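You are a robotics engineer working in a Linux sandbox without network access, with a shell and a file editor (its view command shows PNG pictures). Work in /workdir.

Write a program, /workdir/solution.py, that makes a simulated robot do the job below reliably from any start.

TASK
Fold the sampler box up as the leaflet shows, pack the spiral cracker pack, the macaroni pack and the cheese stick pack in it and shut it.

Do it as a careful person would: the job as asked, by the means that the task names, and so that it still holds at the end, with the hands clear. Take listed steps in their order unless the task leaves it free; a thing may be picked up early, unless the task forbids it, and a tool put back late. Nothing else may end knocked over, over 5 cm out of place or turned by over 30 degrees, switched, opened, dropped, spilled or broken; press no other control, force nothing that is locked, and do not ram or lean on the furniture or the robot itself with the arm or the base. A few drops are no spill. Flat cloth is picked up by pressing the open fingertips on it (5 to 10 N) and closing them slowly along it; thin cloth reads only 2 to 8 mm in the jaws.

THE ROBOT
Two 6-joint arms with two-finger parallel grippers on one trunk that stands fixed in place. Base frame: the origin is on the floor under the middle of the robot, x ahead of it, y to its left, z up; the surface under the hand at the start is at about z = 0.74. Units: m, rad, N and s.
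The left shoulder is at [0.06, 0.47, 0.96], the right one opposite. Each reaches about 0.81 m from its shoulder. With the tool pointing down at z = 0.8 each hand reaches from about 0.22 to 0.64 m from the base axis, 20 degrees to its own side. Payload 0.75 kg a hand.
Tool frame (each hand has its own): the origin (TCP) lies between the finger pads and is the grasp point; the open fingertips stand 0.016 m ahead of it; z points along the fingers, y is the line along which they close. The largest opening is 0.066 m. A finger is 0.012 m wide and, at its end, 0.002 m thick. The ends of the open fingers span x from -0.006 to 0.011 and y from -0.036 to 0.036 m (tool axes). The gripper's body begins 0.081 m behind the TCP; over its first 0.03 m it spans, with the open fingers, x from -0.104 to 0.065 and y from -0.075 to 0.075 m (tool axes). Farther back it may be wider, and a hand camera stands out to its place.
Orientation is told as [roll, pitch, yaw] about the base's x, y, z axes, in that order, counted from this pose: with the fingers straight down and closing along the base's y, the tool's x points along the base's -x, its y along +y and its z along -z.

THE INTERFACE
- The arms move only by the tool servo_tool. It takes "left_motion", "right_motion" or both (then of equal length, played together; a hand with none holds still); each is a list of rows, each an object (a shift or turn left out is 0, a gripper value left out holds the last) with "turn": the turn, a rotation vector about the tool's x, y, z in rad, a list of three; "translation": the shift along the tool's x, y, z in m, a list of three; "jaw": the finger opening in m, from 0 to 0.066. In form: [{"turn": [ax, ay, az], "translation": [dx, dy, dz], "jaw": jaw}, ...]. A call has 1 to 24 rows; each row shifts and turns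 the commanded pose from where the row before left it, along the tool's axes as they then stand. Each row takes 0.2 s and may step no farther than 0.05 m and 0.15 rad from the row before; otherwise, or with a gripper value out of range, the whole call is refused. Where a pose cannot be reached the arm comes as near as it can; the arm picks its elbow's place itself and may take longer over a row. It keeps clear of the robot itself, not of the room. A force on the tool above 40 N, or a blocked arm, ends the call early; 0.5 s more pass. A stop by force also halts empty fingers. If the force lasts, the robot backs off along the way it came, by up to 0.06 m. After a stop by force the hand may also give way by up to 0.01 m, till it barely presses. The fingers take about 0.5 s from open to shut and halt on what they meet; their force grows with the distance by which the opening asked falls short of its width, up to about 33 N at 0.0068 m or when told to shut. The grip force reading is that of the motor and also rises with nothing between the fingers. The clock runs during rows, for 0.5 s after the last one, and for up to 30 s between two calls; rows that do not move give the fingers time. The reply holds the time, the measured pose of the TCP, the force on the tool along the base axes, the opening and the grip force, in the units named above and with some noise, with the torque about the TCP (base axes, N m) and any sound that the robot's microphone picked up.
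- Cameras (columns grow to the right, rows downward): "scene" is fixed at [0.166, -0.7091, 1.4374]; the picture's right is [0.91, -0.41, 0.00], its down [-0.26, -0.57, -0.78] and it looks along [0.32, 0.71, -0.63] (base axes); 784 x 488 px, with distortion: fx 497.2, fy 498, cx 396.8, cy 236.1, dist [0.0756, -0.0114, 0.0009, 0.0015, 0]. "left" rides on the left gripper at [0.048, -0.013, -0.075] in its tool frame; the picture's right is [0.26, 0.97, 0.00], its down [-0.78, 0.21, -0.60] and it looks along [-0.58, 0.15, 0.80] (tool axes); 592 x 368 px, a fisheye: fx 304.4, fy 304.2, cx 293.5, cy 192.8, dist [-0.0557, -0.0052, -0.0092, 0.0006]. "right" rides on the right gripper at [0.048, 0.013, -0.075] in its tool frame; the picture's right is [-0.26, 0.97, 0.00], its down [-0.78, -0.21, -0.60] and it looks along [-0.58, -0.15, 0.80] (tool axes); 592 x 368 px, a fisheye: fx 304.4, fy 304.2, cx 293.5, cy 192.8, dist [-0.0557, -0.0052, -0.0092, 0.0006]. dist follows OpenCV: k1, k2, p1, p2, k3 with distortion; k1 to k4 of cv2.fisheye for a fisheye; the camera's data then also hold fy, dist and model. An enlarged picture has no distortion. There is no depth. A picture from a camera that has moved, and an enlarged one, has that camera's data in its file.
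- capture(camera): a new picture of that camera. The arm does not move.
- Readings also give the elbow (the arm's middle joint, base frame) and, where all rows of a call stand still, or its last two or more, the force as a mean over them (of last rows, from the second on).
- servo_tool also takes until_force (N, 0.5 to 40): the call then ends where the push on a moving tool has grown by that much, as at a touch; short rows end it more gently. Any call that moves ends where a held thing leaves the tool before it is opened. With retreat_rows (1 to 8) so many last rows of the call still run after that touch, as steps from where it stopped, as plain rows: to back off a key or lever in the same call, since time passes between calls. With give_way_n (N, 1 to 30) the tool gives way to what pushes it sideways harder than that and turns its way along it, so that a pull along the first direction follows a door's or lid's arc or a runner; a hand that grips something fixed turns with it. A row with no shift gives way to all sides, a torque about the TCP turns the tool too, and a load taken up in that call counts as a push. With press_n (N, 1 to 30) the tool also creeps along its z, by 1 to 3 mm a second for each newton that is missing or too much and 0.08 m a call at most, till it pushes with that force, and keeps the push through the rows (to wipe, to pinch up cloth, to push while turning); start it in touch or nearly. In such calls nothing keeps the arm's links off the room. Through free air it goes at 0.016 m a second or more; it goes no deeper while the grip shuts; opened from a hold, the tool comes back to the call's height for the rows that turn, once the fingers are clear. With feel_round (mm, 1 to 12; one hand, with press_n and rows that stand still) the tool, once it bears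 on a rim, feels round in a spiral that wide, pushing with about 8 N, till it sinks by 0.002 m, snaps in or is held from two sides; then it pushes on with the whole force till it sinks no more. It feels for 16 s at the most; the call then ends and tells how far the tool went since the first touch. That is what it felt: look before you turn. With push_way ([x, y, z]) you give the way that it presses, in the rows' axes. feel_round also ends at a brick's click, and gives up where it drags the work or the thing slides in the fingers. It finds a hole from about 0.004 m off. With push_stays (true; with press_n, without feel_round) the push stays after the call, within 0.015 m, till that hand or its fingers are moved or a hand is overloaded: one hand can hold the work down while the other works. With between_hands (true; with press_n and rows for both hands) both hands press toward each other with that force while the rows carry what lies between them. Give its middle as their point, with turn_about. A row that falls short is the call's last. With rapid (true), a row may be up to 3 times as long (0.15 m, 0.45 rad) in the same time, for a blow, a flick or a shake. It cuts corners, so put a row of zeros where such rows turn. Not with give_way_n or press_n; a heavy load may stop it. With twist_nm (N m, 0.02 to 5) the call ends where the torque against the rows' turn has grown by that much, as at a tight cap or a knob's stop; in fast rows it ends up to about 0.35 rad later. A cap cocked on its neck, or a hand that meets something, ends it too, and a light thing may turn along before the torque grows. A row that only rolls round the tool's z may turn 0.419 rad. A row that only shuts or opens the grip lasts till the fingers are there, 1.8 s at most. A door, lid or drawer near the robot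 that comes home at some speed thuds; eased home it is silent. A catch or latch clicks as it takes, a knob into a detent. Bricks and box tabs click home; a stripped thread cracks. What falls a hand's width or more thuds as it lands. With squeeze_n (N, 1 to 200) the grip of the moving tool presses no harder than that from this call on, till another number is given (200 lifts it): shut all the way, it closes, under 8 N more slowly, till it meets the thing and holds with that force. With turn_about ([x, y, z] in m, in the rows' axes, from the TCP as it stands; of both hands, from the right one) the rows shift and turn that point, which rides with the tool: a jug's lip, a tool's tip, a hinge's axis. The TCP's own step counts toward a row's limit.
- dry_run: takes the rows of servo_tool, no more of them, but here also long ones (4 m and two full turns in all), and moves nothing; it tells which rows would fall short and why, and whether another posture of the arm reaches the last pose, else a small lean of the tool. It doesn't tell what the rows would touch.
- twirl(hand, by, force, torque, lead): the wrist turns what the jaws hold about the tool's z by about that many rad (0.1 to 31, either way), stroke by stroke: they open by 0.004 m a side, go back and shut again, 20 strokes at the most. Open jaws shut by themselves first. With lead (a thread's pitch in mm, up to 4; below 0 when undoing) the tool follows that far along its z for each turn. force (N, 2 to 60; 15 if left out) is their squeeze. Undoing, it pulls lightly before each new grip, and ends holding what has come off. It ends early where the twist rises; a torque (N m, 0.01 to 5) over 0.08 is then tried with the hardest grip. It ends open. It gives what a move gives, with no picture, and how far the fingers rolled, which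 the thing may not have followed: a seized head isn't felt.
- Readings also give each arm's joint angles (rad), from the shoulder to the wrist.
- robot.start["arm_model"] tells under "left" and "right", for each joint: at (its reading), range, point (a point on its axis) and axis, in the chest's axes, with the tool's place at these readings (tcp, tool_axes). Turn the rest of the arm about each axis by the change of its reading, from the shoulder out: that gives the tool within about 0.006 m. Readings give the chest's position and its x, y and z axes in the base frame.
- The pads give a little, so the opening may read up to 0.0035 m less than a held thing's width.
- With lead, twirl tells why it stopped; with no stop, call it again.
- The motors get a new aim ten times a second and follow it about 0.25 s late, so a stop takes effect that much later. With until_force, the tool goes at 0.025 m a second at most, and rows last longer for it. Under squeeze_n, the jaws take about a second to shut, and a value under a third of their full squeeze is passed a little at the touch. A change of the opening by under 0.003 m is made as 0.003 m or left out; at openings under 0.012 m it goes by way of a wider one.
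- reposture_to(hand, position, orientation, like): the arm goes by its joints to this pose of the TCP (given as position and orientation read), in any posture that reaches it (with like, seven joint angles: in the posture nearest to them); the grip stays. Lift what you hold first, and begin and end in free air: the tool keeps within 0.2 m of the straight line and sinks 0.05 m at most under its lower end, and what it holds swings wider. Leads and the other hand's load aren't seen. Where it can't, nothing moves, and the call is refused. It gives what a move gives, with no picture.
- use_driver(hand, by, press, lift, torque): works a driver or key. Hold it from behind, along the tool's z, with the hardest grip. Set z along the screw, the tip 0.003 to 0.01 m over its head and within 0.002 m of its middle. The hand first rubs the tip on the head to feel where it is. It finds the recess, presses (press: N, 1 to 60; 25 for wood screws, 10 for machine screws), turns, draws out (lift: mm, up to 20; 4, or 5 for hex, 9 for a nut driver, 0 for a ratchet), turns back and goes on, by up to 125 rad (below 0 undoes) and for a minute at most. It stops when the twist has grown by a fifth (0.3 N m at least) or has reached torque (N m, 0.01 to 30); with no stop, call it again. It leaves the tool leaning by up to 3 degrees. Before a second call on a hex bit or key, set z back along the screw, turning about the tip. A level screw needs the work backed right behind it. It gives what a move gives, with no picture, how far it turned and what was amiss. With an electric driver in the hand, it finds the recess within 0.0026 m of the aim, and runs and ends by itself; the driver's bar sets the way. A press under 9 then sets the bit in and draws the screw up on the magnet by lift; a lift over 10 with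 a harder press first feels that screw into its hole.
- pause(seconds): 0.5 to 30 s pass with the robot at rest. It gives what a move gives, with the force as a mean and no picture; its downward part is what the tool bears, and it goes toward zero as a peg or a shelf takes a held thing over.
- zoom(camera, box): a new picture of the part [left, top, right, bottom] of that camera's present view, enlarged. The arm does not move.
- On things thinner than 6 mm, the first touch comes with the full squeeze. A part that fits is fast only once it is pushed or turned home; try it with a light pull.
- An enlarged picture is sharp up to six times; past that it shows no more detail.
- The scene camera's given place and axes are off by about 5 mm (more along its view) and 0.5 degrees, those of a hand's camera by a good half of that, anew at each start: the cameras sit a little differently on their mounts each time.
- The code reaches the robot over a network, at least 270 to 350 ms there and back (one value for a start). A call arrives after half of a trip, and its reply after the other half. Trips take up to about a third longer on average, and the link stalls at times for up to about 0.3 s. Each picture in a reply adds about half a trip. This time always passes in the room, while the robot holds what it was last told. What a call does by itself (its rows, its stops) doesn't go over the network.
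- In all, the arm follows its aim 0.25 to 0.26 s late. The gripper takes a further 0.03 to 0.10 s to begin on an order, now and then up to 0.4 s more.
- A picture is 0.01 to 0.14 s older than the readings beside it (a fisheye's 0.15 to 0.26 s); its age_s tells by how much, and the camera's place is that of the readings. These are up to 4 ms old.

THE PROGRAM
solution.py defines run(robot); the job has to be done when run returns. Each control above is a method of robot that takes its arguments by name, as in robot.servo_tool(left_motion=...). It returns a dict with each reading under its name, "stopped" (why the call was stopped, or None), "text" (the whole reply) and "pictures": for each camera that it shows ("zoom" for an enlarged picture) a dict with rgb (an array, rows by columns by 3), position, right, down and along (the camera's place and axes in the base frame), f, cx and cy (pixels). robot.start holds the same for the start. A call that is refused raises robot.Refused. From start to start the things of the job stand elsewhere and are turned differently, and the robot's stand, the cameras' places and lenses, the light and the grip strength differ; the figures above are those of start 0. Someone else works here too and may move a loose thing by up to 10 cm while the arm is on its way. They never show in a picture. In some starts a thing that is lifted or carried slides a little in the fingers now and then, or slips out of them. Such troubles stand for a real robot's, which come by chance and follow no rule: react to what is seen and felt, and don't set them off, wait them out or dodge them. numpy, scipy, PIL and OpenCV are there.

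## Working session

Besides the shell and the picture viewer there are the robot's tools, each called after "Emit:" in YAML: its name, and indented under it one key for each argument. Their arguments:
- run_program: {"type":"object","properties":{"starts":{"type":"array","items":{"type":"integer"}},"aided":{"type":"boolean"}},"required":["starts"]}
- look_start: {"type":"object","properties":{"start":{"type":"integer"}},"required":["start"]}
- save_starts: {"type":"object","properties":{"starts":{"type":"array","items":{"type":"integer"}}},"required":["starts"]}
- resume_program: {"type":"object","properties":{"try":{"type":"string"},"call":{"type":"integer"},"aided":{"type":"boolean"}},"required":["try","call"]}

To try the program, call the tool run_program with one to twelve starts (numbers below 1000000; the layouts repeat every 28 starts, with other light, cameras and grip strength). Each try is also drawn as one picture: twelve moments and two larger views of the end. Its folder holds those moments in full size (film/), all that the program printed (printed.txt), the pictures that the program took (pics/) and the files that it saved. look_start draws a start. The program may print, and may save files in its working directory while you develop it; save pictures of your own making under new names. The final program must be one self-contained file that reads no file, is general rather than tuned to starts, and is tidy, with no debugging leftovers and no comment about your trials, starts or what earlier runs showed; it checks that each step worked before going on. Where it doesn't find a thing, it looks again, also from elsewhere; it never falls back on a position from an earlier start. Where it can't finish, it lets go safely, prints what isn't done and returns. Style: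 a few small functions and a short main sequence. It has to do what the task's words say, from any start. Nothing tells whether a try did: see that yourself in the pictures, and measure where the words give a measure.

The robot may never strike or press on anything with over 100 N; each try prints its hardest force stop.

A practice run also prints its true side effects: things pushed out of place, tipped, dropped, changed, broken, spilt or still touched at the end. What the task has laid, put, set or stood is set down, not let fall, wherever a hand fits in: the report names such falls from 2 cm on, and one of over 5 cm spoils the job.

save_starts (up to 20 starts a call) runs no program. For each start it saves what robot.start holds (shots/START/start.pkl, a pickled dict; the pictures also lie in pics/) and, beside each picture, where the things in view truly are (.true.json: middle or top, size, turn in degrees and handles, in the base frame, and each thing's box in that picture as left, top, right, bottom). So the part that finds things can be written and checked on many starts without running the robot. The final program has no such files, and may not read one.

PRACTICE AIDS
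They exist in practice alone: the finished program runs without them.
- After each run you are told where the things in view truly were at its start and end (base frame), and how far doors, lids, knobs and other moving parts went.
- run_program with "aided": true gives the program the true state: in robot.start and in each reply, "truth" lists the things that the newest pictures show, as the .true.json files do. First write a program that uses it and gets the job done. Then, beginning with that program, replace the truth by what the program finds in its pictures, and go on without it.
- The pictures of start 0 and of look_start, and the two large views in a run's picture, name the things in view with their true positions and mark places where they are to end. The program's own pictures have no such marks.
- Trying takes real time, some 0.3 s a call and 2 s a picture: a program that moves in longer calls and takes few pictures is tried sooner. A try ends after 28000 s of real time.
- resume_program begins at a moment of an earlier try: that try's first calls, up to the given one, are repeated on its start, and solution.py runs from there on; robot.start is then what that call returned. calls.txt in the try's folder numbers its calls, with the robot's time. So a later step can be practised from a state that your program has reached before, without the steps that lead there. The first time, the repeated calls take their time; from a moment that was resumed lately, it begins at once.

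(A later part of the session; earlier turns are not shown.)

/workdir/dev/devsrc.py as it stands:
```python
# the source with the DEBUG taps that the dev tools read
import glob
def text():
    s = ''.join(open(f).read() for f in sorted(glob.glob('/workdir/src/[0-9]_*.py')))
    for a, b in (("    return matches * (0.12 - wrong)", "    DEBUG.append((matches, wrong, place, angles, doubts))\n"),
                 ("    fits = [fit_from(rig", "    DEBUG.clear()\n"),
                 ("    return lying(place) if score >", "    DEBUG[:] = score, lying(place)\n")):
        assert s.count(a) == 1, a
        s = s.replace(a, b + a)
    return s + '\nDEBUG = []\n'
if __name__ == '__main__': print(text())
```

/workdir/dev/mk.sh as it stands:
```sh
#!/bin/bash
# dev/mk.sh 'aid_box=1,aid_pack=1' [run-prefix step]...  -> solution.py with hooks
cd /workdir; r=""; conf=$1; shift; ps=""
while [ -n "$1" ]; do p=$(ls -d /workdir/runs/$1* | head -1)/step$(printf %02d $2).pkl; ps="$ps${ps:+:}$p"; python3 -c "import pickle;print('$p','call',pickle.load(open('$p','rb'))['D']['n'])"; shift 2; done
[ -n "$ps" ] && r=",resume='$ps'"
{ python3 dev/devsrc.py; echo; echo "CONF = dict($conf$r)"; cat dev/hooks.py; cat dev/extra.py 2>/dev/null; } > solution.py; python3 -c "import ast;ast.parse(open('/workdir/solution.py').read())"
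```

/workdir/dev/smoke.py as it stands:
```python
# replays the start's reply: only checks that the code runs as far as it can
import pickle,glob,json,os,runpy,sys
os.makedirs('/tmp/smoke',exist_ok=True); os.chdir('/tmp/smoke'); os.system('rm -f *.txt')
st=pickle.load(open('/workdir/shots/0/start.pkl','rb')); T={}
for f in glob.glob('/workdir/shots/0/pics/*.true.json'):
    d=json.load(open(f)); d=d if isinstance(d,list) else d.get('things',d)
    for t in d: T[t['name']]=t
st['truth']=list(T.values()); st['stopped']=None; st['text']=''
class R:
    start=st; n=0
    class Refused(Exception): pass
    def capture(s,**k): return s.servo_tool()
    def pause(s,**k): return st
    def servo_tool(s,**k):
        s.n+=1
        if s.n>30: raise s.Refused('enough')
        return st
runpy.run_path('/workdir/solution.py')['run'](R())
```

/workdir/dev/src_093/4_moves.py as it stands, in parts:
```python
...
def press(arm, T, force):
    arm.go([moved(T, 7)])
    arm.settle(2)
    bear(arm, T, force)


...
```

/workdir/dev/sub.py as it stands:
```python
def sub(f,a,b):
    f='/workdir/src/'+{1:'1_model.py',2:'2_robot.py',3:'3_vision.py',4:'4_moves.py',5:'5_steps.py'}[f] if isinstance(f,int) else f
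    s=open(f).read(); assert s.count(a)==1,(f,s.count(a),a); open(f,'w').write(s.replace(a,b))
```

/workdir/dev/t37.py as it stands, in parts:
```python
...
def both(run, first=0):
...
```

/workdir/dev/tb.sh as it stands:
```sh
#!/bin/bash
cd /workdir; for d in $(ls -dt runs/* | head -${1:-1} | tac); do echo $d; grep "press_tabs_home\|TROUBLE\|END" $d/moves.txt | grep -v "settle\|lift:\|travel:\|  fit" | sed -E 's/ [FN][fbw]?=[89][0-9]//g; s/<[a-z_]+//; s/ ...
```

Emit:
resume_program:
  try: "runs/093_start250"
  call: 255
  aided: true

```text
start 250: the program ran to its end; ended at 686 s after 27 calls; force stops 0; side effects: none; picture: runs/100_start250/film.png
truly, at the start (base frame, m): sampler box middle [0.395, 0.062, 0.741], turned -175.0 degrees; spiral cracker pack middle [0.607, 0.319, 0.754], turned -70.0 degrees; sampler box inside top [0.395, 0.06, 0.743], turned -175.0 degrees; macaroni pack middle [0.513, 0.374, 0.754], turned 180.0 degrees; cheese stick pack middle [0.405, -0.398, 0.754], turned -97.0 degrees; sampler box right back ear middle [0.294, -0.055, 0.741], turned to 0.0 degrees (shut 90.0, open 0.0); sampler box right lid wing middle [0.314, -0.159, 0.741], turned to 0.0 degrees (shut 90.0, open 0.0); sampler box back wall middle [0.405, -0.045, 0.741], turned to -0.0 degrees (shut 90.0, open 0.0); sampler box lid middle [0.415, -0.146, 0.741], turned to 0.0 degrees (shut 90.0, open 0.0); sampler box right side middle [0.284, 0.052, 0.741], turned to 0.0 degrees (shut 90.0, open 0.0); sampler box lid flap middle [0.424, -0.243, 0.741], turned to 0.0 degrees (shut 90.0, open 0.0); sampler box left lid wing middle [0.516, -0.14, 0.741], turned to 0.0 degrees (shut 90.0, open 0.0); sampler box left back ear middle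 [0.517, -0.034, 0.741], turned to 0.0 degrees (shut 90.0, open 0.0); sampler box leaflet middle [0.623, -0.002, 0.89], turned -88.0 degrees; sampler box inner wall middle [0.38, 0.226, 0.741], turned to -0.0 degrees (shut 90.0, open 0.0); sampler box wall top middle [0.383, 0.198, 0.741], turned to -0.0 degrees (shut 90.0, open 0.0)
truly, at the end (base frame, m): sampler box middle [0.385, 0.037, 0.742], turned -179.0 degrees; spiral cracker pack middle [0.607, 0.319, 0.754], turned -70.0 degrees; sampler box inside top [0.385, 0.035, 0.743], turned -179.0 degrees; macaroni pack middle [0.513, 0.374, 0.754], turned 180.0 degrees; cheese stick pack middle [0.405, -0.398, 0.754], turned -97.0 degrees; sampler box wall top middle [0.383, 0.115, 0.792], turned to 93.6 degrees (shut 90.0, open 0.0); sampler box inner wall middle [0.383, 0.111, 0.767], turned to 85.6 degrees (shut 90.0, open 0.0); sampler box front wall middle [0.383, 0.118, 0.767], turned to 89.5 degrees (shut 90.0, open 0.0); sampler box right side middle [0.299, 0.035, 0.767], turned to 91.5 degrees (shut 90.0, open 0.0); sampler box left side middle [0.471, 0.038, 0.767], turned to 91.5 degrees (shut 90.0, open 0.0); sampler box right back ear middle [0.329, -0.042, 0.766], turned to 92.7 degrees (shut 90.0, open 0.0); sampler box left back ear middle [0.444, -0.039, 0.766], turned to 93.1 degrees (shut 90.0, open 0.0); sampler box back wall middle [0.387, -0.071, 0.742], turned to -0.0 degrees (shut 90.0, open 0.0); sampler box leaflet middle [0.623, -0.002, 0.89], turned -88.0 degrees; sampler box lid middle [0.39, -0.173, 0.741], turned to 0.0 degrees (shut 90.0, open 0.0); sampler box right lid wing middle [0.288, -0.178, 0.742], turned to 0.2 degrees (shut 90.0, open 0.0)
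truly, parts that move: sampler box right back ear turns from 90 (shut) to 0 (open) degrees: 0 at the start, 0 to 92.7 on the way, 92.7 at the end; sampler box right lid wing turns from 90 (shut) to 0 (open) degrees: 0 at the start, 0 to 0.3 on the way, 0.2 at the end; sampler box back wall turns from 90 (shut) to 0 (open) degrees: -0 at the start, -1.1 to -0 on the way, -0 at the end; sampler box lid turns from 90 (shut) to 0 (open) degrees: 0 at the start, 0 to 0.5 on the way, 0 at the end; sampler box right side turns from 90 (shut) to 0 (open) degrees: 0 at the start, 0 to 91.9 on the way, 91.5 at the end; sampler box lid flap turns from 90 (shut) to 0 (open) degrees: 0 at the start, 0 to 0 on the way, 0 at the end; sampler box left lid wing turns from 90 (shut) to 0 (open) degrees: 0 at the start, 0 to 0.2 on the way, 0.2 at the end; sampler box left back ear turns from 90 (shut) to 0 (open) degrees: 0 at the start, 0 to 93.2 on the way, 93.1 at the end
```

Emit:
resume_program:
  try: "runs/093_start249"
  call: 316
  aided: true

```text
start 249: the program ran to its end; ended at 787 s after 27 calls; force stops 0; side effects: none; picture: runs/101_start249/film.png
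truly, at the start (base frame, m): sampler box middle [0.401, -0.022, 0.741], turned 144.0 degrees; spiral cracker pack middle [0.484, 0.327, 0.754], turned -79.0 degrees; sampler box inside top [0.4, -0.024, 0.743], turned 144.0 degrees; macaroni pack middle [0.341, 0.204, 0.754], turned 148.0 degrees; cheese stick pack middle [0.385, -0.392, 0.754], turned -139.0 degrees; sampler box right front ear middle [0.375, 0.131, 0.741], turned to -0.0 degrees (shut 90.0, open 0.0); sampler box back wall middle [0.337, -0.109, 0.741], turned to -0.0 degrees (shut 90.0, open 0.0); sampler box lid middle [0.277, -0.191, 0.741], turned to -0.0 degrees (shut 90.0, open 0.0); sampler box wall top middle [0.482, 0.087, 0.741], turned to -0.0 degrees (shut 90.0, open 0.0); sampler box inner wall middle [0.499, 0.11, 0.741], turned to -0.0 degrees (shut 90.0, open 0.0); sampler box front wall middle [0.465, 0.064, 0.741], turned to -0.0 degrees (shut 90.0, open 0.0); sampler box left back ear middle [0.428, -0.175, 0.741], turned to 0.0 degrees (shut 90.0, open 0.0); sampler box left lid wing middle [0.357, -0.254, 0.741], turned to 0.0 degrees (shut 90.0, open 0.0); sampler box right side middle [0.311, 0.044, 0.741], turned to 0.0 degrees (shut 90.0, open 0.0); sampler box right back ear middle [0.248, -0.042, 0.741], turned to 0.0 degrees (shut 90.0, open 0.0); sampler box right lid wing middle [0.193, -0.133, 0.741], turned to 0.0 degrees (shut 90.0, open 0.0)
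truly, at the end (base frame, m): sampler box middle [0.385, 0.037, 0.742], turned 180.0 degrees; spiral cracker pack middle [0.484, 0.327, 0.754], turned -79.0 degrees; sampler box inside top [0.385, 0.035, 0.743], turned 180.0 degrees; macaroni pack middle [0.332, 0.338, 0.754], turned 149.0 degrees; cheese stick pack middle [0.408, -0.406, 0.754], turned -140.0 degrees; sampler box wall top middle [0.385, 0.115, 0.792], turned to 95.0 degrees (shut 90.0, open 0.0); sampler box inner wall middle [0.385, 0.112, 0.767], turned to 85.4 degrees (shut 90.0, open 0.0); sampler box front wall middle [0.385, 0.119, 0.767], turned to 89.5 degrees (shut 90.0, open 0.0); sampler box right side middle [0.299, 0.037, 0.767], turned to 91.5 degrees (shut 90.0, open 0.0); sampler box left front ear middle [0.442, 0.115, 0.766], turned to 89.6 degrees (shut 90.0, open 0.0); sampler box left side middle [0.471, 0.037, 0.767], turned to 91.5 degrees (shut 90.0, open 0.0); sampler box right back ear middle [0.328, -0.039, 0.766], turned to 93.8 degrees (shut 90.0, open 0.0); sampler box left back ear middle [0.442, -0.04, 0.766], turned to 93.4 degrees (shut 90.0, open 0.0); sampler box back wall middle [0.385, -0.07, 0.742], turned to -0.0 degrees (shut 90.0, open 0.0); sampler box lid middle [0.385, -0.172, 0.741], turned to 0.0 degrees (shut 90.0, open 0.0); sampler box right lid wing middle [0.283, -0.176, 0.742], turned to 0.5 degrees (shut 90.0, open 0.0)
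truly, parts that move: sampler box right front ear turns from 90 (shut) to 0 (open) degrees: -0 at the start, -0 to 92.9 on the way, 89.6 at the end; sampler box back wall turns from 90 (shut) to 0 (open) degrees: -0 at the start, -1.2 to -0 on the way, -0 at the end; sampler box lid turns from 90 (shut) to 0 (open) degrees: -0 at the start, -0 to 0.2 on the way, 0 at the end; sampler box wall top turns from 90 (shut) to 0 (open) degrees: -0 at the start, -0 to 95 on the way, 95 at the end; sampler box inner wall turns from 90 (shut) to 0 (open) degrees: -0 at the start, -0 to 131.4 on the way, 85.4 at the end; sampler box front wall turns from 90 (shut) to 0 (open) degrees: -0 at the start, -0 to 90.7 on the way, 89.5 at the end; sampler box left back ear turns from 90 (shut) to 0 (open) degrees: 0 at the start, 0 to 93.6 on the way, 93.4 at the end; sampler box left lid wing turns from 90 (shut) to 0 (open) degrees: 0 at the start, 0 to 0.6 on the way, 0.5 at the end
```

```bash
cd /workdir; dev/tb.sh 2
```

```text
runs/100_start250
265 press:1037 r[-55 74 63] e[-0 -0 -1] F[1 2 2] w0.0 g20 | front=91 top=58 inner=122 (388,34,-0.2) 
268 pth:1492 l[51 78 27] e[0 -0 0] F[-7 6 2] w8.8 g6 | front=90 top=60 inner=120 (388,34,-0.2) 
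269 bear:1026 r[-57 73 53] e[-2 -1 -4] F[-4 -6 34] w0.0 g21 | front=90 top=68 inner=112 (389,34,0.0) 
270 pth:1496 l[52 77 28] e[1 -1 1] F[-3 3 2] w9.3 g4 | front=90 top=70 inner=110 (389,34,0.0) 
271 pth:1496 l[50 79 17] e[-1 1 -10] F[3 -4 14] w8.9 g10 | front=90 top=71 inner=109 (389,35,0.5) 
272 pth:1497 l[49 79 22] e[-2 1 -6] F[6 -5 -2] w19.8 g0 | front=90 top=72 inner=107 (389,35,0.5) 
273 pth:1496 l[49 80 22] e[-2 2 -6] F[4 -4 -1] w9.2 g5 | front=90 top=83 inner=97 (390,36,1.1) : click, click
274 pth:1496 l[48 80 18] e[-3 2 -9] F[0 -1 14] w8.9 g11 | front=90 top=94 inner=86 (390,36,1.1) 
275 pth:1497 l[50 79 23] e[-1 1 -5] F[2 -0 -3] w19.9 g0 | front=90 top=95 inner=86 (390,36,1.1) 
276 pth:1498 l[55 73 77] e[0 -1 0] F[-5 3 1] w0.0 g22 | front=90 top=95 inner=86 (390,36,1.1) 
277 press:1037 l[55 73 63] e[0 -1 -1] F[0 -1 2] w0.0 g22 | front=90 top=95 inner=86 (390,36,1.1) 
279 pth:1500 l[84 106 123] e[1 1 -2] F[0 -1 -2] w0.0 g22 r[-81 41 122] e[2 -2 -3] F[4 8 -1] w0.0 g21 | front=90 top=94 inner=86 (3
END @282 t=686 real=56 front=90 top=94 inner=86 (390,37,1.0)
runs/101_start249
325 press:1037 r[-56 74 65] e[-1 0 1] F[2 1 2] w0.0 g0 | front=91 top=58 inner=121 (390,32,0.1) 
327 pth:1492 l[50 76 26] e[0 -1 0] F[-7 6 3] w8.8 g7 | front=90 top=60 inner=120 (390,32,-0.3) 
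328 bear:1026 r[-57 72 53] e[-2 -2 -4] F[-3 -5 33] w0.0 g0 | front=90 top=68 inner=112 (390,32,-0.3) 
329 pth:1496 l[51 77 24] e[1 -0 -1] F[-4 4 3] w9.2 g4 | front=90 top=70 inner=110 (390,32,-0.5) 
330 pth:1496 l[49 78 15] e[-1 1 -11] F[6 -6 12] w8.8 g8 | front=90 top=71 inner=109 (390,32,-0.3) 
331 pth:1497 l[50 75 23] e[0 -2 -3] F[6 -5 -3] w19.7 g0 | front=90 top=72 inner=107 (390,33,-0.3) 
332 pth:1496 l[49 77 22] e[-1 -0 -3] F[4 -4 -1] w9.2 g4 | front=90 top=85 inner=96 (390,32,-0.5) : click, click
333 pth:1496 l[47 77 14] e[-2 0 -12] F[3 -5 12] w9.2 g9 | front=90 top=95 inner=86 (390,33,-0.3) 
334 pth:1497 l[48 77 20] e[-2 -0 -5] F[7 -6 -3] w20.1 g0 | front=90 top=95 inner=86 (390,33,-0.3) 
335 pth:1498 l[54 73 74] e[-1 -1 -3] F[-8 4 1] w0.0 g25 | front=90 top=95 inner=85 (390,33,-0.3) 
336 press:1037 l[54 72 62] e[-1 -2 -2] F[0 -1 2] w0.0 g25 | front=90 top=95 inner=85 (390,33,-0.3) 
340 pth:1500 l[84 107 125] e[2 1 -0] F[-1 1 -3] w0.0 g23 r[-81 41 122] e[1 -1 -3] F[3 8 -2] w0.0 g0 | front=90 top=95 inner=85 (39
END @343 t=786 real=58 front=90 top=95 inner=85 (390,33,-0.3)
```

```bash
cd /workdir && python3 - <<'E'
import sys; sys.path.insert(0,'dev')
from sub import sub
sub(5, """    press(left, on_crest(left), 31)
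""", """    if rig.clicks == clicks:
        press(left, on_crest(left), 31)
""")
sub(5, '''"""Press on the double wall's crest while the hand that grips it leads its tabs into their slots, then with both."""''',
'''"""Press on the double wall's crest while the other hand leads its tabs to their slots; if need be, with both."""''')
E
dev/mk.sh 'aid_box=0,aid_pack=0' && python3 dev/smoke.py 2>&1 | tail -1
```

```text
stopped enough
```

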